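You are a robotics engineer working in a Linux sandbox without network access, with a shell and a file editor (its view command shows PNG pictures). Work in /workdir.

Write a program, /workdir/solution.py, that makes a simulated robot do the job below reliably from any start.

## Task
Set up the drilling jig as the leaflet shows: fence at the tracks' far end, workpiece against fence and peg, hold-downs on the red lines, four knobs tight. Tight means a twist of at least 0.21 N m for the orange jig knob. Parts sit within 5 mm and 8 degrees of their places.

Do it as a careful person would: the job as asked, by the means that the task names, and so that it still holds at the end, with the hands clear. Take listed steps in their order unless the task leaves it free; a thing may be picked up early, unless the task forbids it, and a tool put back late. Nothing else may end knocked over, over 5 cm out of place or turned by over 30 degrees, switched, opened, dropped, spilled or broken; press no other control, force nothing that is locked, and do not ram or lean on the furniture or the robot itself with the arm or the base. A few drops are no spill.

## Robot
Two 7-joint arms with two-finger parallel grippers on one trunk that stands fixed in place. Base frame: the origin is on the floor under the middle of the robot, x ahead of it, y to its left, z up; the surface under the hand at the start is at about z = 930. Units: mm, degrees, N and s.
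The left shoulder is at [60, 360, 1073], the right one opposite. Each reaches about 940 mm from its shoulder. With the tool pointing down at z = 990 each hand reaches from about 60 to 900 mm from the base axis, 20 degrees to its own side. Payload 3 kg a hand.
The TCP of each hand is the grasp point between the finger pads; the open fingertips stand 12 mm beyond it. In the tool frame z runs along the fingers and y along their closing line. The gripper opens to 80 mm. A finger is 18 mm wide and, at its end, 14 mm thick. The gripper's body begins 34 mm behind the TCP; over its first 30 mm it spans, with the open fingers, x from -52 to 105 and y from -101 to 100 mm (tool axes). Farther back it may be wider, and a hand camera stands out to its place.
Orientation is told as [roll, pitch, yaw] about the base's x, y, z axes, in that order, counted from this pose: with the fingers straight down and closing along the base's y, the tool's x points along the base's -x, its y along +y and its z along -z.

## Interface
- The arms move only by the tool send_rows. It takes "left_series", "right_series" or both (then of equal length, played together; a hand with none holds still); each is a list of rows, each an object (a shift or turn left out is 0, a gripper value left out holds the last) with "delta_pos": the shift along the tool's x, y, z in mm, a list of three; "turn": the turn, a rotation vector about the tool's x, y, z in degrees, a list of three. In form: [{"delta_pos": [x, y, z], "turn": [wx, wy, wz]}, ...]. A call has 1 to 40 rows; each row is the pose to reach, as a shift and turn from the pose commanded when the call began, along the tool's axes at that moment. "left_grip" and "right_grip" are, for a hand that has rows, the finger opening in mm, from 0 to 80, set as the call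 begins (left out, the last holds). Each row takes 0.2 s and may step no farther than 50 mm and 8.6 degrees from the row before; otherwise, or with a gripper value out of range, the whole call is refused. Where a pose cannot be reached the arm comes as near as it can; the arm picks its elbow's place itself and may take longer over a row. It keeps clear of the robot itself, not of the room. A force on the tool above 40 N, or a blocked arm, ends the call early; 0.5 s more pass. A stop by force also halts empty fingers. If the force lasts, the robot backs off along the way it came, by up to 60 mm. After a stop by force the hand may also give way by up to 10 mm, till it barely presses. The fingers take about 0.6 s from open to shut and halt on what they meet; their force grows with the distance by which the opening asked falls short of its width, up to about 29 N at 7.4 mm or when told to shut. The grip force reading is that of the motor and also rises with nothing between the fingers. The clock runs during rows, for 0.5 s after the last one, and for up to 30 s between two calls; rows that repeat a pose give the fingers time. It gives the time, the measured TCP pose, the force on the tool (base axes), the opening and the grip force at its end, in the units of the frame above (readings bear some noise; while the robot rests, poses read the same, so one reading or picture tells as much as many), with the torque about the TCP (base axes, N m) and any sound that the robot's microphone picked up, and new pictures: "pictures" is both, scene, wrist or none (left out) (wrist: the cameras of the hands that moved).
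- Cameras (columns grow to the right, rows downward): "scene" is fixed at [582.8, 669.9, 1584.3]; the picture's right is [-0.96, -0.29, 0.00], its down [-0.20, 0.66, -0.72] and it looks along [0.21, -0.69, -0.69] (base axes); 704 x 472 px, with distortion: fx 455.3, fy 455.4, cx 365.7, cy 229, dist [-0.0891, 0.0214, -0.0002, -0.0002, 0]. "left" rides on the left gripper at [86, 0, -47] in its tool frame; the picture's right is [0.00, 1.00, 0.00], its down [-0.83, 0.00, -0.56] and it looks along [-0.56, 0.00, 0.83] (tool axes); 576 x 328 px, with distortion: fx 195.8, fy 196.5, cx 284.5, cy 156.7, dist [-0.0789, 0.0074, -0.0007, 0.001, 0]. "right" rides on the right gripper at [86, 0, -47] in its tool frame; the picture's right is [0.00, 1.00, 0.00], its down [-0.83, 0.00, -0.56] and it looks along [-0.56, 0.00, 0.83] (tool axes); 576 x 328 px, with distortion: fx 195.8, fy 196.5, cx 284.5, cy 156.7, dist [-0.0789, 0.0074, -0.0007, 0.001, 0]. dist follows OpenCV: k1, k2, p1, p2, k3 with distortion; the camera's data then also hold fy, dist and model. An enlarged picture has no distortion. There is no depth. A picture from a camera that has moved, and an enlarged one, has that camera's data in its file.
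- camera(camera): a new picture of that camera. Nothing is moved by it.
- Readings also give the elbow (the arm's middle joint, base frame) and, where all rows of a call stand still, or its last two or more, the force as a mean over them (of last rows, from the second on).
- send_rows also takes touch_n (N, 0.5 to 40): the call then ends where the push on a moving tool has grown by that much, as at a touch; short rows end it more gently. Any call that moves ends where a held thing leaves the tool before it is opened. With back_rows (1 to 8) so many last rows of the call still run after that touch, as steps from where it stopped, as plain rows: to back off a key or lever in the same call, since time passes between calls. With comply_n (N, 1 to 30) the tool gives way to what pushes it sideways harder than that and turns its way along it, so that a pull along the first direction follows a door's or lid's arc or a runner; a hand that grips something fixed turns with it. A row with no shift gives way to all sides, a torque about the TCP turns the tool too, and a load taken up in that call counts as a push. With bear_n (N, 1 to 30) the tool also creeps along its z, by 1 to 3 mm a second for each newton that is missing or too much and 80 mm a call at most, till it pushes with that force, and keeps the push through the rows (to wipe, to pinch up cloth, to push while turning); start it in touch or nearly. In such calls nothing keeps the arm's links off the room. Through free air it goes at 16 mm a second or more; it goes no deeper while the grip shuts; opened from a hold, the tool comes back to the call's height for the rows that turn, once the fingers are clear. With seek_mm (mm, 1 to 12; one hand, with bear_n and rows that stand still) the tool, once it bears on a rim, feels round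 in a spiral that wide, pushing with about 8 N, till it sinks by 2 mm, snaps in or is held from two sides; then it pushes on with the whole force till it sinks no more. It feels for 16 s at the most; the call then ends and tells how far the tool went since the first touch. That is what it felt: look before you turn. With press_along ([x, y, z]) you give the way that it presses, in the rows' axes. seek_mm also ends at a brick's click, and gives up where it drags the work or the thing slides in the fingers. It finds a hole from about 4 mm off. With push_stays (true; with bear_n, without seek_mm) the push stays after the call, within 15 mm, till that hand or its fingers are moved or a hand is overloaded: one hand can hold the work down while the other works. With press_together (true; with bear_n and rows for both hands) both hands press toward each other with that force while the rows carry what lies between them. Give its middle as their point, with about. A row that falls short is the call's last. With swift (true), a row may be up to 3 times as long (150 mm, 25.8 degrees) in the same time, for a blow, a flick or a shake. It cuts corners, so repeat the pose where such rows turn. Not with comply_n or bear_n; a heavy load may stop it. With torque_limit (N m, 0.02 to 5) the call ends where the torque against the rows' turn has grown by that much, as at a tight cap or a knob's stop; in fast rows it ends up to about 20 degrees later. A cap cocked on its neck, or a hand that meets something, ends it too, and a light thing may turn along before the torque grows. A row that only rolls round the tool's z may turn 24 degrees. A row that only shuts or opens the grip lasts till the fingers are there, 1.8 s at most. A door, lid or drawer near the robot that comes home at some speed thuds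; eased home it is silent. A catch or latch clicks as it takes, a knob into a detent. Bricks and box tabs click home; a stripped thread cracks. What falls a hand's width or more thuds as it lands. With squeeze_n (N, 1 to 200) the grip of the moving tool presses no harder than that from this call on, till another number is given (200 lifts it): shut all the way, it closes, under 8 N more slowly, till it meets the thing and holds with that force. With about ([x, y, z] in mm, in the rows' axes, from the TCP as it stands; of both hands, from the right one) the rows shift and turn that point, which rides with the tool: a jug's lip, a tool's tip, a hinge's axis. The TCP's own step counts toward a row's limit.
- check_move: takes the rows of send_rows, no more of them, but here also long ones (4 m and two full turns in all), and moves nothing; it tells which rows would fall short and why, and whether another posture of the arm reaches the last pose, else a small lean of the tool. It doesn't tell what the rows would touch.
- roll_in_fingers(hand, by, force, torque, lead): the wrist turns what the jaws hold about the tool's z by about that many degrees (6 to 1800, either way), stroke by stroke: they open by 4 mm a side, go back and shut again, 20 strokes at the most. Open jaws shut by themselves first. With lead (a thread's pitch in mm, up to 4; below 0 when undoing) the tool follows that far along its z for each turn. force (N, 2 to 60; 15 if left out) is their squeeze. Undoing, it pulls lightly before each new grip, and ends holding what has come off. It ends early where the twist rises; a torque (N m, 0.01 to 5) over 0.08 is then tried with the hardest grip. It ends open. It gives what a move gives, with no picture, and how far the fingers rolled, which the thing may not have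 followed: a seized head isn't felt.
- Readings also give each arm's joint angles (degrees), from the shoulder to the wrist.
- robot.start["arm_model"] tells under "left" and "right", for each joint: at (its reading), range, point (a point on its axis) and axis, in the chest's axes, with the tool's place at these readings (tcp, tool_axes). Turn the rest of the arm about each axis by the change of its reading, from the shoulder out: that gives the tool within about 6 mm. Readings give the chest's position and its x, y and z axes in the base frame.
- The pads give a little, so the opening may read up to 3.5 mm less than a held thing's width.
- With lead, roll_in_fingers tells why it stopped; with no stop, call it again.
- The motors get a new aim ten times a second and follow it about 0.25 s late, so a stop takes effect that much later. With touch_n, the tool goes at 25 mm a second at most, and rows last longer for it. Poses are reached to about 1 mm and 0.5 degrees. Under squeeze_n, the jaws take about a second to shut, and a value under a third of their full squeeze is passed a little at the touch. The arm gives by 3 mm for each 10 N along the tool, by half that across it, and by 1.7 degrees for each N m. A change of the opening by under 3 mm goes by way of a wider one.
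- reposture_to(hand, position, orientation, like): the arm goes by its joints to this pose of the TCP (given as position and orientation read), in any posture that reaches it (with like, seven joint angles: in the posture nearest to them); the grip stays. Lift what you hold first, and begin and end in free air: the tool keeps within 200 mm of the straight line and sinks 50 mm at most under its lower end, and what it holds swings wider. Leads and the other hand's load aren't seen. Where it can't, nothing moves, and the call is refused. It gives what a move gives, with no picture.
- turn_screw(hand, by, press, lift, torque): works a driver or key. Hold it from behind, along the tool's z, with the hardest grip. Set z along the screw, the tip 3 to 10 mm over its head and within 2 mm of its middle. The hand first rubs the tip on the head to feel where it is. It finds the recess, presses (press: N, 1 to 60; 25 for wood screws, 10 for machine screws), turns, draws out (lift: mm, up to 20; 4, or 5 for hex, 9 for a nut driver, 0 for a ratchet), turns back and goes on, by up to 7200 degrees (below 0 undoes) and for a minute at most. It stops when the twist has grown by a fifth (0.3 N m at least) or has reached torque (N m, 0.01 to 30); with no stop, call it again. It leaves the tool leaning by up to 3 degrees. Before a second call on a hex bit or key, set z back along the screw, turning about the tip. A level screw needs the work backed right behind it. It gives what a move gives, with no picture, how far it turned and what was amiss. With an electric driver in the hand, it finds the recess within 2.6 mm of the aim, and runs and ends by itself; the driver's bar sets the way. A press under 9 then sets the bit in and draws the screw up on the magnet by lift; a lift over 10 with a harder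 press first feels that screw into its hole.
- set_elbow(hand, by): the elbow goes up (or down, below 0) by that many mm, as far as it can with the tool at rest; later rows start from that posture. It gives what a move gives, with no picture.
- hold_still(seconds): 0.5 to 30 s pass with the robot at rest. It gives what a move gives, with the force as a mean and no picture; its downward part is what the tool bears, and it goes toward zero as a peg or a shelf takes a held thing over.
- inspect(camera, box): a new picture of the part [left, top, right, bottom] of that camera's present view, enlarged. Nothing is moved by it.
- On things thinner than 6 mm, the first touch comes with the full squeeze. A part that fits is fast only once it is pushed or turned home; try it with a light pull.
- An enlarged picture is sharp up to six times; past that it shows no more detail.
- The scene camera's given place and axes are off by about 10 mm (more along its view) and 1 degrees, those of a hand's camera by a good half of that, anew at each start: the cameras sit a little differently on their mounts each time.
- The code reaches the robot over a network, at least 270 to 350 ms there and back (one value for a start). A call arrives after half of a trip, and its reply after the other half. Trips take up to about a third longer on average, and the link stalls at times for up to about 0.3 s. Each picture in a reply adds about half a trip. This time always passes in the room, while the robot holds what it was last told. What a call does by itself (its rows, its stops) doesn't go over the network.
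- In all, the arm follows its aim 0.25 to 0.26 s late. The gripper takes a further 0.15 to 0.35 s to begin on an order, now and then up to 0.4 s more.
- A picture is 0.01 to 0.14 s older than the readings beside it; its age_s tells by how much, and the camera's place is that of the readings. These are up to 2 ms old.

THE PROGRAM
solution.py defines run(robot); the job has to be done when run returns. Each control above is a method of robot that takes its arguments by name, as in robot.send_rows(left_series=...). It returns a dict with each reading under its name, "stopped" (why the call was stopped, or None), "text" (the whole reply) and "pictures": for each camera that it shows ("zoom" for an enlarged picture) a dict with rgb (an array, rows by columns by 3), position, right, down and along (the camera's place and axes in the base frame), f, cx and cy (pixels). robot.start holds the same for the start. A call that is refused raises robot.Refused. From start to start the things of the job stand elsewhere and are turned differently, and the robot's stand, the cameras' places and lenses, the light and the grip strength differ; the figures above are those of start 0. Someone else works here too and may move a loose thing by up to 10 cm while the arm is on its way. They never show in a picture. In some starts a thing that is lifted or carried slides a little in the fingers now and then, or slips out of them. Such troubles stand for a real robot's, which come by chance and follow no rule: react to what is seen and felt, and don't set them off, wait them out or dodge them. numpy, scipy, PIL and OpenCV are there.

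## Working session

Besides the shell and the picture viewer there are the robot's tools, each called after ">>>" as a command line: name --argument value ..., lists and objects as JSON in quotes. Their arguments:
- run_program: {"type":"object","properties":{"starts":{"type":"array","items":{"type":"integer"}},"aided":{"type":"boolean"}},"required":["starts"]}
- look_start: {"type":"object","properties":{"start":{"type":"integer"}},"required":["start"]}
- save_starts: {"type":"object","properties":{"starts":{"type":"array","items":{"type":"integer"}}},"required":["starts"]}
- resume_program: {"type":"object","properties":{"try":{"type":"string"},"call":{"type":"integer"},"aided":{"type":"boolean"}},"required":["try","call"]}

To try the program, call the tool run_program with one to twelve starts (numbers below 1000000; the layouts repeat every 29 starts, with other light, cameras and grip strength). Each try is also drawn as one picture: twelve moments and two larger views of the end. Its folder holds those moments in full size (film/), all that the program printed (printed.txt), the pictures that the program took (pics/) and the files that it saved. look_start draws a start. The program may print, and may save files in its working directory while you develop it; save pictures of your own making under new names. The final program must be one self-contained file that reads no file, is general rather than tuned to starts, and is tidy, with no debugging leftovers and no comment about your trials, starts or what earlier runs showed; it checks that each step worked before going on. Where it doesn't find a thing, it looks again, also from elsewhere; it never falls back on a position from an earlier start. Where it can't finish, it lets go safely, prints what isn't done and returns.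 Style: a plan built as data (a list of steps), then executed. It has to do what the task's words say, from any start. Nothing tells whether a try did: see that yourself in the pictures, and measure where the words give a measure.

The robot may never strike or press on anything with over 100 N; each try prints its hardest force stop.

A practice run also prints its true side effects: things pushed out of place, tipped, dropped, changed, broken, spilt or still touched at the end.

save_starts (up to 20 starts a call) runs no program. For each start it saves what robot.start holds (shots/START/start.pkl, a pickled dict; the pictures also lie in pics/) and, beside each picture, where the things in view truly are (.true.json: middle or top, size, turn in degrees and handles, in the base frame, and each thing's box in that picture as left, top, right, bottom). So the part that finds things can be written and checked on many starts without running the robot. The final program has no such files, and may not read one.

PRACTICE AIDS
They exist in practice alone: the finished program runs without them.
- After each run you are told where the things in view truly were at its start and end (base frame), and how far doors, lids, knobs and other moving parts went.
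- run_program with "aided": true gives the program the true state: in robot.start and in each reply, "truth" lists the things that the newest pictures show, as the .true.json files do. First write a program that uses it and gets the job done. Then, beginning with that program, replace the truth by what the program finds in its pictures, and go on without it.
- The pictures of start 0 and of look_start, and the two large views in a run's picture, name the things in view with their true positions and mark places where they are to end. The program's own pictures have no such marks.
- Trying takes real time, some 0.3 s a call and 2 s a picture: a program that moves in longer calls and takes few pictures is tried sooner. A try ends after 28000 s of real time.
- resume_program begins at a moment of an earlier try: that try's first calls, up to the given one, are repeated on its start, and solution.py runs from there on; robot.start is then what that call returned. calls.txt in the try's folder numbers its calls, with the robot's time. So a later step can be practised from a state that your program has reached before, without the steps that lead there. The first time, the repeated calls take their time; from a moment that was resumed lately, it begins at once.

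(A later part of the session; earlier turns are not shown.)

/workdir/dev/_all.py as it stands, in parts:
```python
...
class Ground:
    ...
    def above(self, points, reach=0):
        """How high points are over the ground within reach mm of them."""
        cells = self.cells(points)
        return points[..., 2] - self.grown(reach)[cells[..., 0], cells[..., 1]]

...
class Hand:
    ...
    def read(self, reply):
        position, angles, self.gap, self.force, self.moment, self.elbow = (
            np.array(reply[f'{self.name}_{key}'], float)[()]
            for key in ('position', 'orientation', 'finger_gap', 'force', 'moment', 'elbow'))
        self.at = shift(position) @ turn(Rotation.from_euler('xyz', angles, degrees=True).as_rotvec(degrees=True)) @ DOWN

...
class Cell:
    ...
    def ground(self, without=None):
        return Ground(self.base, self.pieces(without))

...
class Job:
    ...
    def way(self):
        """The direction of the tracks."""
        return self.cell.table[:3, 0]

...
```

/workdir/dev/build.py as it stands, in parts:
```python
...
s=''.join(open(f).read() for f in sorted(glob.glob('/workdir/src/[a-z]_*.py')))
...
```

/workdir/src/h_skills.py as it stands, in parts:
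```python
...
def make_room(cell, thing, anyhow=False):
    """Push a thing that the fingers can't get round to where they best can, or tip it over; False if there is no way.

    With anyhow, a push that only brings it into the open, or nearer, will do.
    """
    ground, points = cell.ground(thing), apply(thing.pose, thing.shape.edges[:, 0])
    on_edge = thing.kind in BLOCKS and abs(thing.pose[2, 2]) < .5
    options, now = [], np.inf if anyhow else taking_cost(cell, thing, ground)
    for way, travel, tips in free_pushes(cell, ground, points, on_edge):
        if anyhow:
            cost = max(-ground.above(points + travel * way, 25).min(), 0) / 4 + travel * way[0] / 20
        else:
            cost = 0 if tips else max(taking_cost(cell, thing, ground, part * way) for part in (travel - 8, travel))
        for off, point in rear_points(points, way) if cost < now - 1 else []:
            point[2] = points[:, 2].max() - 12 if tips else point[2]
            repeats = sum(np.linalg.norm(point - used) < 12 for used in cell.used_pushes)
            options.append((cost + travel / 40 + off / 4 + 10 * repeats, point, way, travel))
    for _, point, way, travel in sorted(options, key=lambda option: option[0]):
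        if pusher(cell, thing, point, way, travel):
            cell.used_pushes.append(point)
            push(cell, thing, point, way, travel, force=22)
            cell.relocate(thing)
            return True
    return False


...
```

```bash
cd /workdir && cat src/f_cell.py; cat dev/tails/drop.py; cat dev/hooks.py
```

```text
# ---------------------------------------------------------------- knowing where things are

# Hand places in the table's frame for the left hand, mirrored for the right: x, y, z, twist, lean.
CALIBRATION_STATIONS = [((-110, -70, 112, 0, 0, 0), [(30, -100, 0), (-80, -100, 0), (-80, 100, 0)]),
                        ((-90, 130, 112, 0, 0, 0), [(30, 100, 0), (-80, 100, 0)]),
                        ((-30, 150, 110, -95, 0, 0), [(50, 90, 0), (-80, 100, 0)]),
                        ((40, 10, 122, -185, 22, 0), [(50, 90, 0), (50, -100, 0)])]
SURVEY_STATIONS = [[(-1, (40, 30, 140, -180, 25, 0)), (-1, (60, 290, 150, -180, 25, 0)), (-1, (-130, 290, 150, -180, 25, 0)),
                    (1, (-190, 30, 150, -180, 25, 0)), (1, (-130, 290, 150, -180, 25, 0)), (1, (60, 290, 150, -180, 25, 0))],
                   [(side, (x, y, 125, -165, 25, 0)) for side in (1, -1)
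                    for x, y in ((90, 90), (90, 220), (60, 400), (-60, 450), (-60, 240), (-190, 430), (-200, 170), (-70, 60))]]


@dataclass(eq=False)
class Thing:
    kind: str
    pose: np.ndarray
    views: list     # pictures that show it where it lies
    score: float

    @property
    def shape(self):
        return KINDS[self.kind].shape

    @property
    def middle(self):
        return apply(self.pose, self.shape.middle[None])[0]


class Cell:
    """The two hands and what is known of the table and the parts."""

    def __init__(self, robot):
        self.hands = {1: Hand(robot, 'left', 1), -1: Hand(robot, 'right', -1)}
        self.table = self.sighted = shift(730, 0, 930 - BENCH)      # as last measured, and as last seen whole
        self.refusal, self.calibrated, self.table_drawn = robot.Refused, False, False
        self.base = self.board = self.last_lost = self.last_grip = None
        self.failed_grips, self.used_stages, self.used_pushes = [], [], []
        self.things, self.fitted = [], {}       # fitted: the thing in the jig for each step's name
        self.anchor_board()

    def anchor_board(self):
        self.board = (board_shape(), self.table)
        self.base = Ground(self.table[2, 3] + BENCH, [self.board, *bounds(self.table)]).grown(0)

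    def loose(self, *kinds):
        return [thing for thing in self.things if thing.kind in kinds and thing not in self.fitted.values()]

    def missing(self, kind):
        return KINDS[kind].count - sum(thing.kind == kind for thing in self.things)

    def wanted(self, kind):
        """How many of a kind are missing, or were seen so poorly that they may be something else."""
        return self.missing(kind) + sum(thing.score < FOUND + .08 for thing in self.loose(kind))

    def on_table(self, thing, apron=0):
        """Whether a thing lies on the table, or up to apron mm in front of it."""
        x, y, _ = apply(inverse(self.table), thing.middle[None])[0]
        return -120 - apron < x < 120 and abs(y) < 150 + apron / 5

    def forget(self, thing):
        self.last_lost = thing.middle
        self.things = [other for other in self.things if other is not thing]
        self.fitted = {name: other for name, other in self.fitted.items() if other is not thing}

    def parts(self, without=None):
        """Shapes and poses of the things that are not in a hand."""
        away = [without, *(hand.load for hand in self.hands.values())]
        return [(thing.shape, thing.pose) for thing in self.things if thing not in away]

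    def pieces(self, without=None, near=None):
        """The table and the parts, or only those near a point."""
        parts = self.parts(without)
        if near is not None:
            parts = [(shape, pose) for shape, pose in parts
                     if np.linalg.norm(apply(pose, shape.edges[::9, 0]) - near, axis=1).min() < 130]
        return [(TABLE, self.table), *parts]

    def ground(self, without=None):
        return Ground(self.base, self.pieces(without))

    def wariness(self, hand, tools):
        """What tool poses cost for being like grips that went wrong in this step, or by the same hand."""
        costs = np.zeros(tools.shape[:-2])
        for tool in (tool for failed, tool in self.failed_grips if failed is hand):
            apart = np.linalg.norm(apply(tools, FINGERS[::12]) - apply(tool, FINGERS[::12]), axis=-1).mean(-1)
            costs += 3 + 8 * np.exp(-(apart / 12) ** 2)
        return costs

    def repetition(self, stage):
        """What a resting pose costs for being like those that the part has had in this step."""
        return 6 * sum(distance(stage, used)[0] < 30 and abs(stage[2, 2] - used[2, 2]) < .1 for used in self.used_stages)

    def park(self, hand):
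        if not hand.parked:
            hand.travel(self.ground(), hand.rest)

    def go(self, hand, goal, gap=None):
        """Bring a hand to a pose, the other one out of the way first."""
        self.park(self.hands[-hand.side])
        hand.travel(self.ground(), goal, gap)

    def visit(self, side, station):
        hand = self.hands[side]
        self.go(hand, hand.within_reach(self.table @ tool_pose(np.multiply(station, (1, side, 1, side, 1, side)))), WIDE_OPEN)
        return hand

    # ---- the table

    def move_table(self, pose):
        """Note a new pose of the table, and of what is on it."""
        for thing in self.fitted.values():
            thing.pose, thing.views = pose @ inverse(self.table) @ thing.pose, []
        self.table = pose

    def fit_table(self, view, pose):
        """The table's pose near a given one, and its score. Few edges cross the tracks, so several shifts that way are tried."""
        fits = [fit([view], TABLE, pose @ shift(along * X), (2, 2, .01, .01, .01, .5), (6, 4, 3, 2, 1.2, 1, 1), self.parts())
                for along in span(10, 5)]
        return max(fits, key=lambda result: result[1] - .002 * distance(result[0], pose)[0])

    def find_table(self):
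        """Search for the table: the first time from where the hands are, later from over its near edge."""
        poses = [self.table @ turn(yaw * Z) for yaw in span(24, 4)]
        stations = [None] * (not self.calibrated) + [(-160, 40, 145, -175, 25, 0), (-190, 40, 155, 0, 0, 0)]
        for station, side in itertools.product(stations, self.hands):
            view = (self.visit(side, station) if station else self.hands[side]).look()
            spread = (30, 30, .01, .01, .01, 5) if self.calibrated else (30, 30, 20, 1, 1, 5)
            fits = [fit([view], TABLE, pose, spread, (12, 8, 6, 4, 3, 2))
                    for _, pose in search(view, TABLE, poses, grid(span(160, 6), span(200, 6), [0]), 6)[:2]]
            if self.calibrated:
                fits = [self.fit_table(view, pose) for pose in (self.table, *(pose for pose, _ in fits))]
            pose, score = best(fits)
            if score > FOUND:
                self.sighted = shift(*pose[:2, 3], self.table[2, 3]) @ turn(heading(pose[:, 0]) * Z)
                return self.move_table(self.sighted)
        raise Trouble('the table is not in sight')

    def calibrate_cameras(self):
        """Find the table, feel how high it is, and look at it from several sides with each hand."""
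        self.find_table()
        self.anchor_board()
        self.table[2, 3] = self.feel_table(self.hands[1])
        for side, hand in self.hands.items():
            wide, close, hues = [], [], []
            for station, marks in CALIBRATION_STATIONS:
                wide.append(self.visit(side, station).look())
                pixels = wide[-1].project(apply(self.table, grid(span(80, 20), span(60, 20), [0])))[0]
                hues.append(sample(wide[-1].colour, pixels[wide[-1].shows(pixels)])[:, 1:])
                close += [hand.look(point, 110) for point in apply(self.table, np.array(marks) * (1, side, 1))]
            hand.cast = np.median(np.concatenate(hues), 0)
            self.table, scores = calibrate(wide + close, calibrate_roughly(wide, self.table))
            if np.median(scores) < FOUND:
                raise Trouble(f"the {hand.name} camera's pictures of the table do not agree")
        self.anchor_board()
        self.sighted, self.calibrated = self.table, True

    def feel_table(self, hand):
        over = self.table @ tool_pose((-50, 0, 22, 0, 0, 0))
        self.go(hand, over, 0)
        if not hand.slide(shift(-25 * Z) @ over, 1, touch_n=3):
            raise Trouble('the table is not where it was seen')
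        return hand.at[2, 3] - 12.3

    def refit_table(self, view):
        """The table stands free, so it is measured again before it is relied on.

        Edges of parts can pass for those that cross the tracks, so a shift that way needs a look at its near edge.
        """
        pose, score = self.fit_table(view, self.table)
        if score > FOUND / 2 and abs(difference(self.sighted, pose)[0]) < 2:
            self.move_table(pose)
        else:
            self.find_table()

    # ---- the parts

    def survey(self, kinds=KINDS, near=None):
        """Look round the bench for parts, first near a point; where some are still missing, again from closer."""
        for thorough, stations in enumerate(SURVEY_STATIONS):
            if near is not None:
                x, y, _ = apply(inverse(self.table), near[None])[0]
                stations = sorted(stations, key=lambda s: np.hypot(s[1][0] + 40 - x, s[0] * s[1][1] - y))
            for side, station in stations:
                if not any(self.wanted(kind) for kind in kinds) and (thorough or near is not None or not kinds):
                    return
                self.scan(self.visit(side, station), kinds, thorough)

    def scan(self, hand, kinds, thorough=False):
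        """Enlarge each patch of a part's colour that isn't known yet, and try the part's outline on it.

        A thorough look takes in what may lie on the fence or the workpiece.
        """
        wide, eye = hand.look(), place_of(hand.at @ hand.mount)
        for kind in (kind for kind in KINDS if kind in kinds):
            size, ground = KINDS[kind].size, self.ground()
            known = [(thing.shape, thing.pose) for thing in self.things
                     if not thorough or thing.kind not in BLOCKS or kind in BLOCKS]
            places = blobs(wide, kind, [(MARKINGS, self.table), (wide.gripper, wide.tool), *known], ground)
            places = [place for place in places
                      if unit(eye - place)[2] > .64 and on_bench(apply(inverse(self.table), place[None])[0])]
            for place in places[:self.wanted(kind) + 3]:
                if any(shape.depth(apply(inverse(pose), place[None]))[0] > -3 for shape, pose in self.parts()):
                    continue
                view = hand.look(place, size + 40)
                pose, score = locate(kind, [view], place, 10 + size / 5, ground, self.pieces(near=place))
                if score > FOUND:
                    self.enter(Thing(kind, pose, [view], score * view.outline(KINDS[kind].shape, pose).share))

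    def enter(self, new):
        """Add a thing; of two in one place, and of too many, the worst seen one goes."""
        self.things.append(new)
        rivals = [thing for thing in self.loose(*KINDS)
                  if np.linalg.norm(thing.middle - new.middle) < 10 + (thing.kind == new.kind) * KINDS[new.kind].size / 8]
        if len(rivals) > 1 or self.missing(new.kind) < 0:
            self.forget(min(rivals if len(rivals) > 1 else self.loose(new.kind), key=lambda thing: thing.score))

    def vantage(self, hand, ground, point, range_, near):
        """The cost and the tool pose of a good look at a point, with little turning from the pose near."""
        tools = []
        for twist, lean in grid(span(180, 30), (0, 15, 30)):
            tool = turn((hand.settings(near)[3] + twist) * Z) @ DOWN @ turn(lean * Y)
            tools.append(hand.within_reach(shift(point - place_of(tool @ hand.mount @ shift(range_ * Z))) @ tool))
        lifts = np.maximum(12 - hand.headroom(ground, np.array(tools), WIDE_OPEN), 0)
        tools = np.array([shift(lift * Z) @ tool for lift, tool in zip(lifts, tools)])
        cameras = tools @ hand.mount
        sights = place_of(cameras) - point
        slant, aside = (np.degrees(np.arccos(np.clip(dot(unit(sights), axis), -1, 1))) for axis in (Z, -cameras[:, :3, 2]))
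        blocked = (ground.above(point + sights[:, None] * np.linspace(.1, .6, 26)[:, None], 2) < 0).any(1)
        turns = np.array([abs(hand.settings(tool)[3] - hand.settings(near)[3]) for tool in tools])
        costs = hand.strain(shift(-Z) @ tools) + turns / 40 + 15 * blocked + np.linalg.norm(sights, axis=1) / 15
        costs += (slant / 28) ** 3 + np.maximum(12 - slant, 0) / 4 + (aside / 20) ** 2 + 1000 * (tools[:, 2, 3] > CEILING)
        return costs.min(), tools[costs.argmin()]

    def view_of(self, point, size, thing=None, hand=None, near=None):
        """Go and take an enlarged picture of a point, with the named hand if it can."""
        ground, options = self.ground(thing), []
        for each in self.hands.values():
            cost, tool = self.vantage(each, ground, point, max(140, size * .55), each.aim if near is None else near)
            options.append((cost + 4 * each.parked - 20 * (each is hand), tool, each))
        _, tool, hand = min(options, key=lambda option: option[0])
        self.go(hand, hand.within_reach(tool), WIDE_OPEN)
        return hand.look(point, size)

    def relocate(self, thing, hand=None, near=None):
        """Measure a loose thing from nearby, and again if it has moved; if it is gone, forget it and look round."""
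        kind, size = thing.kind, KINDS[thing.kind].size
        for _ in range(3):
            before = thing.middle
            view = self.view_of(before, size + 30, thing, hand, near)
            others = self.pieces(thing, before)
            place = (before, 8 + size / 10, self.ground(thing), others, thing.pose)
            pose, score = locate(kind, [view], *place)
            if score < FOUND:
                self.forget(thing)
                self.scan(view.hand, [kind])
                return False
            if thing.views:
                joint, agreed = locate(kind, [view, thing.views[0]], *place)
                pose = joint if agreed > .8 * score else pose
            if kind == 'fence':
                pose = self.find_ends(view, pose, others)
            thing.pose, thing.views, thing.score = pose, [view], score
            if np.linalg.norm(thing.middle - before) < 8:
                break
            thing.views = []
        return True

    def find_ends(self, view, pose, others):
        """The fence's long edges don't tell where it lies along them; its ends and holes do."""
        shape = KINDS['fence'].shape
        _, pose = search(view, shape, [pose], np.outer(span(120, 3), pose[:3, 1]), 3, others)[0]
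        ends = [view.hand.look(point, 100) for point in apply(pose, grid([0], (-105, 105), [25]))]
        return fit(ends, shape, pose, RESTING, (4, 3, 2, 1.2, .8, .7), others)[0]

    def confirm(self, thing, hand):
        """A last look from just above a thing, before the fingers go down."""
        view, others = hand.look(thing.middle, KINDS[thing.kind].size + 15), self.pieces(thing, thing.middle)
        (pose, _), (_, score) = (fit(views, thing.shape, thing.pose, RESTING / (3, 3, 1, 1, 1, 3), (4, 3, 2, 1.2, .8, .7), others)
                                 for views in ([view, *thing.views], [view]))
        if score < .7 * FOUND:
            raise Trouble(f'the {thing.kind} has been moved')
        thing.pose = pose @ turn(-difference(thing.pose, pose)[5] * (thing.kind == 'peg') * Z)

    def measure(self, thing, reach=12):
        """Measure a thing in the jig, and the table with it, from a second side if need be; False if it isn't there."""
        top = apply(thing.pose, thing.shape.corners)[:, 2].max()
        point, near = np.r_[thing.middle[:2], max(top - 10, thing.middle[2])], None
        for _ in range(2):
            view = self.view_of(point, KINDS[thing.kind].size + reach, thing, near=near)
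            self.refit_table(view.hand.look(point, 220))
            others = self.pieces(thing, point)
            poses = [turn(yaw * Z, place_of(thing.pose)) @ thing.pose for yaw in span(30, 10)]
            starts = search(view, thing.shape, poses, grid(span(reach, 1.5), span(6, 1.5), [0]), 1.5, others)
            fits = [fit([view], thing.shape, pose, RESTING / (2, 2, 1, 1, 1, 2), (3, 2, 1.2, .8, .7, .7), others)
                    for pose in (thing.pose, *(pose for _, pose in starts[:2]))]
            pose, score = best(fits)
            thing.score = score * coloured(view, thing.kind, pose)
            if thing.score > FOUND:
                thing.pose, thing.views = pose, [view]
                return True
            near = turn(150 * Z, place_of(view.tool)) @ view.tool
        return False

    def check_load(self, hand):
        """Look at how the thing sits in the fingers. It counts as slid or swung only if that fits clearly better."""
        thing, pose = hand.load, hand.at @ hand.held
        closing, frame = hand.at[:3, 1], hand.at.copy()
        frame[:3, 2] = unit(pose[:3, 2] - closing * (pose[:3, 2] @ closing) + .01 * frame[:3, 2])
        frame[:3, 0] = np.cross(closing, frame[:3, 2])
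        view = hand.look(apply(pose, thing.shape.middle[None])[0], KINDS[thing.kind].size + 25)
        spin, reaches = 10 if thing.kind == 'bolt' else .1, (6, 4, 3, 2, 1.2, .8, .7, .7)
        firm, score = fit([view], thing.shape, pose, (.15, .15, .15, .15, .3, spin), reaches[3:], frame=frame)
        options = [(score, firm if thing.kind == 'bolt' else pose)]
        swung = [(turn(swing * closing, place_of(frame)), 3, reaches, .23) for swing in (0, 4, -4, 10, -10)]
        sunk = [(shift(sag * unit(closing * closing[2] - Z)), .5, reaches[2:], .2) for sag in (4, 8)]
        for start, play, steps, doubt in [(np.eye(4), .5, reaches, .2), *swung, *sunk]:
            slid, score = fit([view], thing.shape, start @ pose, (4, .3, 4, .3, play, spin), steps, frame=frame)
            options.append((score - doubt, slid))
        hand.held = inverse(hand.at) @ max(options, key=lambda option: option[0])[1]
ARMED = [False]; CHANCE = dict(peg=1, bolt=.5, fence=.6, knob=.4, work=1, hold=.7)
RNG = np.random.default_rng(); CELL = [None]
_travel = Hand.travel
def travel(h, ground, goal, gap=None):
    if h.load and ARMED[0]:
        ARMED[0] = False; cell = CELL[0]; rel = inverse(cell.table); kind = h.load.kind
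        mid = lambda tool: apply(rel @ tool @ h.held, h.load.shape.middle[None])[0]
        if kind == 'work' and mid(h.aim)[1] < -160 and RNG.random() < .6:
            spot = cell.table @ shift(RNG.uniform(-40, -16), RNG.uniform(-200, -190), 4) @ turn(90 * np.sign(heading((rel @ h.at @ h.held)[:, 0])) * Z) @ inverse(h.held)
            goal, how = spot, 'spot'
        else:
            how = 'wall' if RNG.random() < .5 else 'any'
        up, rest = h.route(ground, goal, h.gap); way = up + rest
        if h.can_follow(way):
            n = int(RNG.uniform(.2, .85) * len(way)) + 1
            if how == 'spot': n = len(way)
            if how == 'wall':
                way = [p for a, b in zip([h.aim] + way, way) for p in between(a, b, 15, 8)]
                out = np.array([max(abs(mid(p)[0]) - 120, abs(mid(p)[1]) - 150) for p in way])
                n = max(int(abs(out - RNG.uniform(15, 45)).argmin()) + 1, min(4, len(way)))
            h.follow(way[:n]); R.say('DROP', kind, how, mid(h.at).round())
            h.follow(way[n:n + 2 * (how == 'any')] or [h.aim], h.gap + 14)
            h.follow([h.aim] * 2); 
            if how != 'spot' or True:
                h.gap = np.float64(0); raise Trouble(f'the {kind} slipped out of the fingers')
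    return _travel(h, ground, goal, gap)
Hand.travel = travel
KnobJob.finish = lambda s: s.check()
hook(None, 'make_room', lambda r, c, t, **k: (R.say("ROOM", r, k, t.kind, apply(inverse(c.table), t.middle[None])[0].round(), t.pose[2, :3]), r or dump(c, f'stuck{R.n}.pkl')))
def run(robot):
    global R
    R = Rec(robot); done = []
    try:
        cell = CELL[0] = Cell(R); persist(cell, 'calibration', cell.calibrate_cameras); persist(cell, 'survey', cell.survey); dump(cell, 'state0.pkl')
        for k in range(17):
            R.say('=== STEP', k, PLAN[k].name); ARMED[0] = RNG.random() < CHANCE.get(PLAN[k].kind, 0)
            persist(cell, PLAN[k].name, PLAN[k].job(cell, PLAN[k]).do); dump(cell, f'state{k+1}.pkl'); done.append((k + 1, R.n))
        park(cell)
    except Exception:
        R.say(traceback.format_exc())
    R.say('DONE', done)
    raise SystemError(f'test build {done[-1:]}')
def print(*a, **k):
    if 'file' in k: __import__('builtins').print(*a, **k)


# ---- DEV HOOKS
import pickle, time, traceback, copy, os
np.set_printoptions(precision=2, suppress=True, linewidth=200)
NM={'stop peg':'peg','walnut jig fence':'fence','cherry workpiece':'work','hold-down arm':'hold','track bolt':'bolt','orange jig knob':'knob','drill table':'table'}
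LIMIT = 2400
class Rec:
    """Records the calls."""
    def __init__(s, robot, n=0):
        s.robot, s.start, s.Refused, s.n, s.clock, s.truth = robot, robot.start, robot.Refused, n, 0, []
        s.f = open('replies.pkl', 'wb'); pickle.dump(('start', {}, robot.start), s.f); s.log = open('log.txt', 'w'); s.t0=time.time()
    def say(s, *a):
        print(f'[{s.n} {s.clock:.0f}s]', *a, file=s.log, flush=True)
    def __getattr__(s, name):
        if name.startswith('__'): raise AttributeError(name)
        def call(**k):
            if s.clock > LIMIT: raise RuntimeError('dev time limit')
            try: r = getattr(s.robot, name)(**k)
            except s.Refused as e:
                s.say('REFUSED', name, e); pickle.dump((name, k, str(e)), s.f); s.n += 1; raise
            s.n += 1; s.clock = r.get('clock', s.clock); s.last = r
            if 'truth' in r: s.truth = r['truth']['things'] if isinstance(r['truth'], dict) else r['truth']
            q = dict(r); q['pictures'] = {c: {**p, 'rgb': None} for c, p in r.get('pictures', {}).items()}
            pickle.dump((name, k, q), s.f); s.f.flush()
            if name == 'send_rows':
                h = 'left' if 'left_series' in k else 'right'
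                o = {a: b for a, b in k.items() if 'series' not in a}
                s.say(' ', h[0], len(k[h + '_series']), o or '', r[h + '_position'], r[h + '_orientation'], 'F', r[h + '_force'], 'M', r[h + '_moment'], 'g', r[h + '_finger_gap'], 'q', [round(v) for v in r[h+'_joint angles']], (r['stopped'] or '').replace('the force on the tool changed by as much as was asked','TOUCH').split('; the commanded')[0][:170], r.get('sound', ''))
            elif name in ('set_elbow', 'reposture_to'): s.say('  ', name, k['hand'], r[k['hand']+'_position'], r[k['hand']+'_elbow'], [round(v) for v in r[k['hand']+'_joint angles']], r['stopped'])
            elif name == 'check_move' and 'fall short' in r['text']: s.say('  check', r['text'][:200])
            return r
        return call
R = None
def err(kind, pose):
    c = apply(pose, KINDS[kind].shape.middle[None])[0] if kind != 'table' else place_of(pose) - 18 * Z
    t = [t for t in R.truth if NM.get(t['name']) == kind]
    out = f'{c.round(1)} yaw {heading(pose[:,0]):.1f} tilt {np.degrees(np.arccos(np.clip(pose[2,2],-1,1))):.1f}'
    if t:
        t = min(t, key=lambda t: np.linalg.norm(c - t['centre'])); out += f" ERR {(c - t['centre']).round(1)} true yaw {t['yaw']} tilt {t['tilt']}"
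    return out
def hook(owner, name, after):
    f = getattr(owner, name) if owner else globals()[name]
    def g(*a, **k):
        r = f(*a, **k); after(r, *a, **k); return r
    if owner: setattr(owner, name, g)
    else: globals()[name] = g
_vi = View.__init__
def _view_init(s, picture, hand):
    _vi(s, picture, hand); s.n = R.n if R else 0
View.__init__ = _view_init
def _vstate(s):
    d = dict(s.__dict__); d['maps'] = {}; d['light'] = (s.light - 12).astype(np.uint8); d['colour'] = None; return d
def _vset(s, d):
    s.__dict__.update(d); s.light = s.light.astype(np.float32) + 12; s.colour = np.log(s.light) @ OPPONENTS
def dump(cell, name):
    def vw(v): return dict(_vstate(v), hand=v.hand.side, gripper=None, gap=0)
    hands = {k: {a: b for a, b in h.__dict__.items() if a not in ('robot', 'load')} for k, h in cell.hands.items()}
    things = [(t.kind, t.pose, [vw(v) for v in t.views], t.score) for t in cell.things]
    fitted = {k: cell.things.index(t) for k, t in cell.fitted.items()}
    pickle.dump(dict(n=R.n, hands=hands, things=things, fitted=fitted, drawn=cell.table_drawn, table=cell.table, board=cell.board[1]), open(name, 'wb'))
def restore(robot, name):
    D = pickle.load(open(name, 'rb')); cell = Cell.__new__(Cell); cell.hands = {}
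    for k, d in D['hands'].items():
        h = cell.hands[k] = Hand.__new__(Hand); h.__dict__.update(d); h.robot = robot; h.load = None
    def vw(d):
        v = View.__new__(View); _vset(v, d); v.hand = cell.hands[d['hand']]; v.gripper = gripper_shape(80); return v
    cell.things = [Thing(k, p, [vw(v) for v in vs], s) for k, p, vs, s in D['things']]
    cell.fitted = {k: cell.things[i] for k, i in D['fitted'].items()}
    cell.last_lost = cell.last_grip = None; cell.failed_grips = []; cell.used_stages = []; cell.used_pushes = []; cell.refusal = robot.Refused; cell.calibrated = True; cell.table_drawn = D.get('drawn', False); cell.table = D['board']; cell.anchor_board(); cell.table = cell.sighted = D["table"]
    return cell, D['n']
hook(None, 'locate', lambda r, kind, views, *a: R and R.say('locate', kind, [v.n for v in views], f'{r[1]:.2f}', r[0] is not None and err(kind, r[0])))
hook(Cell, 'find_table', lambda r, c: R.say('table', err('table', c.table)))
hook(Cell, 'feel_table', lambda r, c, h: R.say('felt', r))
hook(None, 'calibrate', lambda r, *a: R.say('calibrate', err('table', r[0]), np.array(r[1])))
hook(Cell, 'refit_table', lambda r, c, v: R.say('refit', v.n, err('table', c.table)))
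hook(Cell, 'relocate', lambda r, c, t, *a, **k: R.say('relocate', r, t.kind, f'{t.score:.2f}', err(t.kind, t.pose)))
hook(Cell, 'measure', lambda r, c, t, *a: R.say('measure', r, t.kind, t.views and t.views[0].n, f'{t.score:.2f}', err(t.kind, t.pose), 'rel', place_of(inverse(c.table) @ t.pose)))
_cl = Cell.check_load
def _check_load(c, h):
    before = h.held; R.say('load before', h.load.kind, err(h.load.kind, h.at @ before)); r = _cl(c, h)
    R.say('load', h.load.kind, 'slid', difference(before, h.held), err(h.load.kind, h.at @ h.held)); return r
Cell.check_load = _check_load
hook(Cell, 'confirm', lambda r, c, t, h: R.say('confirm', t.kind, err(t.kind, t.pose)))
_pick = pick
def pick(cell, thing, m):
    R.say('PICK', thing.kind, m.hand.name, f'cost {m.cost:.1f} lean {lean_of(m.start@m.grip):.0f}>{lean_of(m.goal@m.grip):.0f} final {m.final} tcp', place_of(m.grip)); _pick(cell, thing, m)
hook(None, 'lower', lambda r, *a: R.say('lower left', round(r, 2)))
hook(None, 'release', lambda r, *a: R.say('released'))
_push = push
def push(cell, thing, point, way, travel, *a, **k):
    R.say('PUSH', thing.kind, way, round(travel, 1)); return _push(cell, thing, point, way, travel, *a, **k)
hook(None, 'set_aside', lambda r, c, t, p: R.say('ASIDE', r, t.kind, t.middle))
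hook(KnobJob, 'best_stroke', lambda r, j: R.say('STROKE', r[0].name, r[2:], 'lean', round(lean_of(r[1]))))
_ti = Trouble.__init__
def _tinit(s, *a):
    _ti(s, *a); R and R.say('TROUBLE', *a)
Trouble.__init__ = _tinit
```

```bash
cd /workdir && python3 - <<'E'
p='src/h_skills.py'; s=open(p).read()
a="cost = max(-ground.above(points + travel * way, 25).min(), 0) / 4 + travel * way[0] / 20\n"
b="cost = max(-ground.above(points + travel * way, 25).min(), 0) / 4 + (travel * way[0] - min(travel, 70)) / 20\n"
assert a in s; open(p,'w').write(s.replace(a,b))
E
cat dev/t41.py | head -50; ls runs | tail -5; cp -r src src_033; python3 dev/build.py drop "LIMIT=4000"
```

```text
"""planner coverage on drop poses: t41.py FILE kind[,kind] [indices]"""
import rp,sys,time,collections
from rp import *
from drops import load,simulate
Hand.can_follow=lambda *a:True
o=[]
def settle(cell,thing):
    for up in (.5,2,5,10,20,40):
        p=simulate(cell,thing,shift(up*Z)@thing.pose,np.zeros(6))
        if p is not None: thing.pose=p; return
def fake_push(cell, thing, point, way, travel, to_stop=False, twists=(0,90,180,270),force=8):
    o.append(f'push{travel:.0f}@{heading(way):.0f}')
    if thing.kind in('fence','work') and abs(thing.pose[2,2])<.5 and travel==35:
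        z=apply(thing.pose,thing.shape.corners)[:,2].min(); m=thing.middle
        thing.pose=shift(m[0],m[1],z)@turn((heading(thing.pose[:,1])-90)*Z)
    thing.pose=shift(travel*way)@thing.pose; settle(cell,thing); canon(thing); return True
rp.push=fake_push
def fake_take(cell,thing,seats,regrips,guess):
    o.append(f'aside:{thing.kind}'); guess.hand.load=thing; return guess
rp.take=fake_take; rp.comes_up=lambda *a:True
def fake_down(cell,hand,goal): hand.load.pose=goal; hand.load=None
rp.set_down=fake_down
Cell.relocate=lambda *a,**k:True; Cell.measure=lambda *a,**k:True
def canon(t):
    if t.kind in('work','fence','peg') and t.pose[2,2]<0: t.pose=t.pose@turn(180*Y,about=t.shape.middle)
    u=t.pose[2,:3]
    if t.kind=='bolt' and u[1]-u[0]<0: t.pose=t.pose@turn(180*Z)
    if t.kind in('work','fence') and u[0]>0: t.pose=t.pose@turn(180*Z)
    if t.kind=='peg': t.pose=t.pose@turn((heading(u)-180)*Z)
    if t.kind=='knob': t.pose=t.pose@turn(60*round((heading(u)-180)/60)*Z)
def setup(D):
    cell=load(D['run'],D['k']); thing=cell.things[D['i']]; thing.pose=D['pose']; canon(thing); job=PLAN[D['k']].job(cell,PLAN[D['k']])
    others=[t for t in cell.loose(thing.kind) if t is not thing]
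    if D['k'] in (3,11,14,16): 
        for t in others: cell.things.remove(t)
    loose=cell.loose
    cell.loose=lambda *kinds: [thing] if kinds==(thing.kind,) else loose(*kinds)
    return cell,thing,job
def text(cell,thing):
    rel=inverse(cell.table)@thing.pose
    return f"{apply(rel,thing.shape.middle[None])[0].round()} up {rel[2,:3].round(2)} x{heading(rel[:,0]):.0f} y{heading(rel[:,1]):.0f} z{heading(rel[:,2]):.0f} T{place_of(cell.table)[:2].round()}"
if __name__=='__main__':
    drops=pickle.load(open(sys.argv[1],'rb')); only=[int(a) for a in sys.argv[3:]]
    for kind in sys.argv[2].split(','):
        res=[]; t0=time.time(); helped=0
        for n,D in enumerate(drops):
            if D['kind']!=kind or (only and n not in only) or (not only and len(res)>=int(os.environ.get('N',999))): continue
            cell,thing,job=setup(D); o.clear(); s=text(cell,thing); t1=time.time()
            try:
                thing,m=job.choose(); helped+=bool(o)
031_start27
031_start3
031_start5
031_start8
032_start13
2348 lines
```

```bash
cd /workdir && ls runs | grep ^031 | tr '\n' ' '; df -h . | tail -1; du -sh runs
```

```text
031_start10 031_start13 031_start140 031_start15 031_start17 031_start198 031_start20 031_start22 031_start27 031_start3 031_start5 031_start8 /dev/vda        252G   16G   66G  20% /
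15G	runs
```

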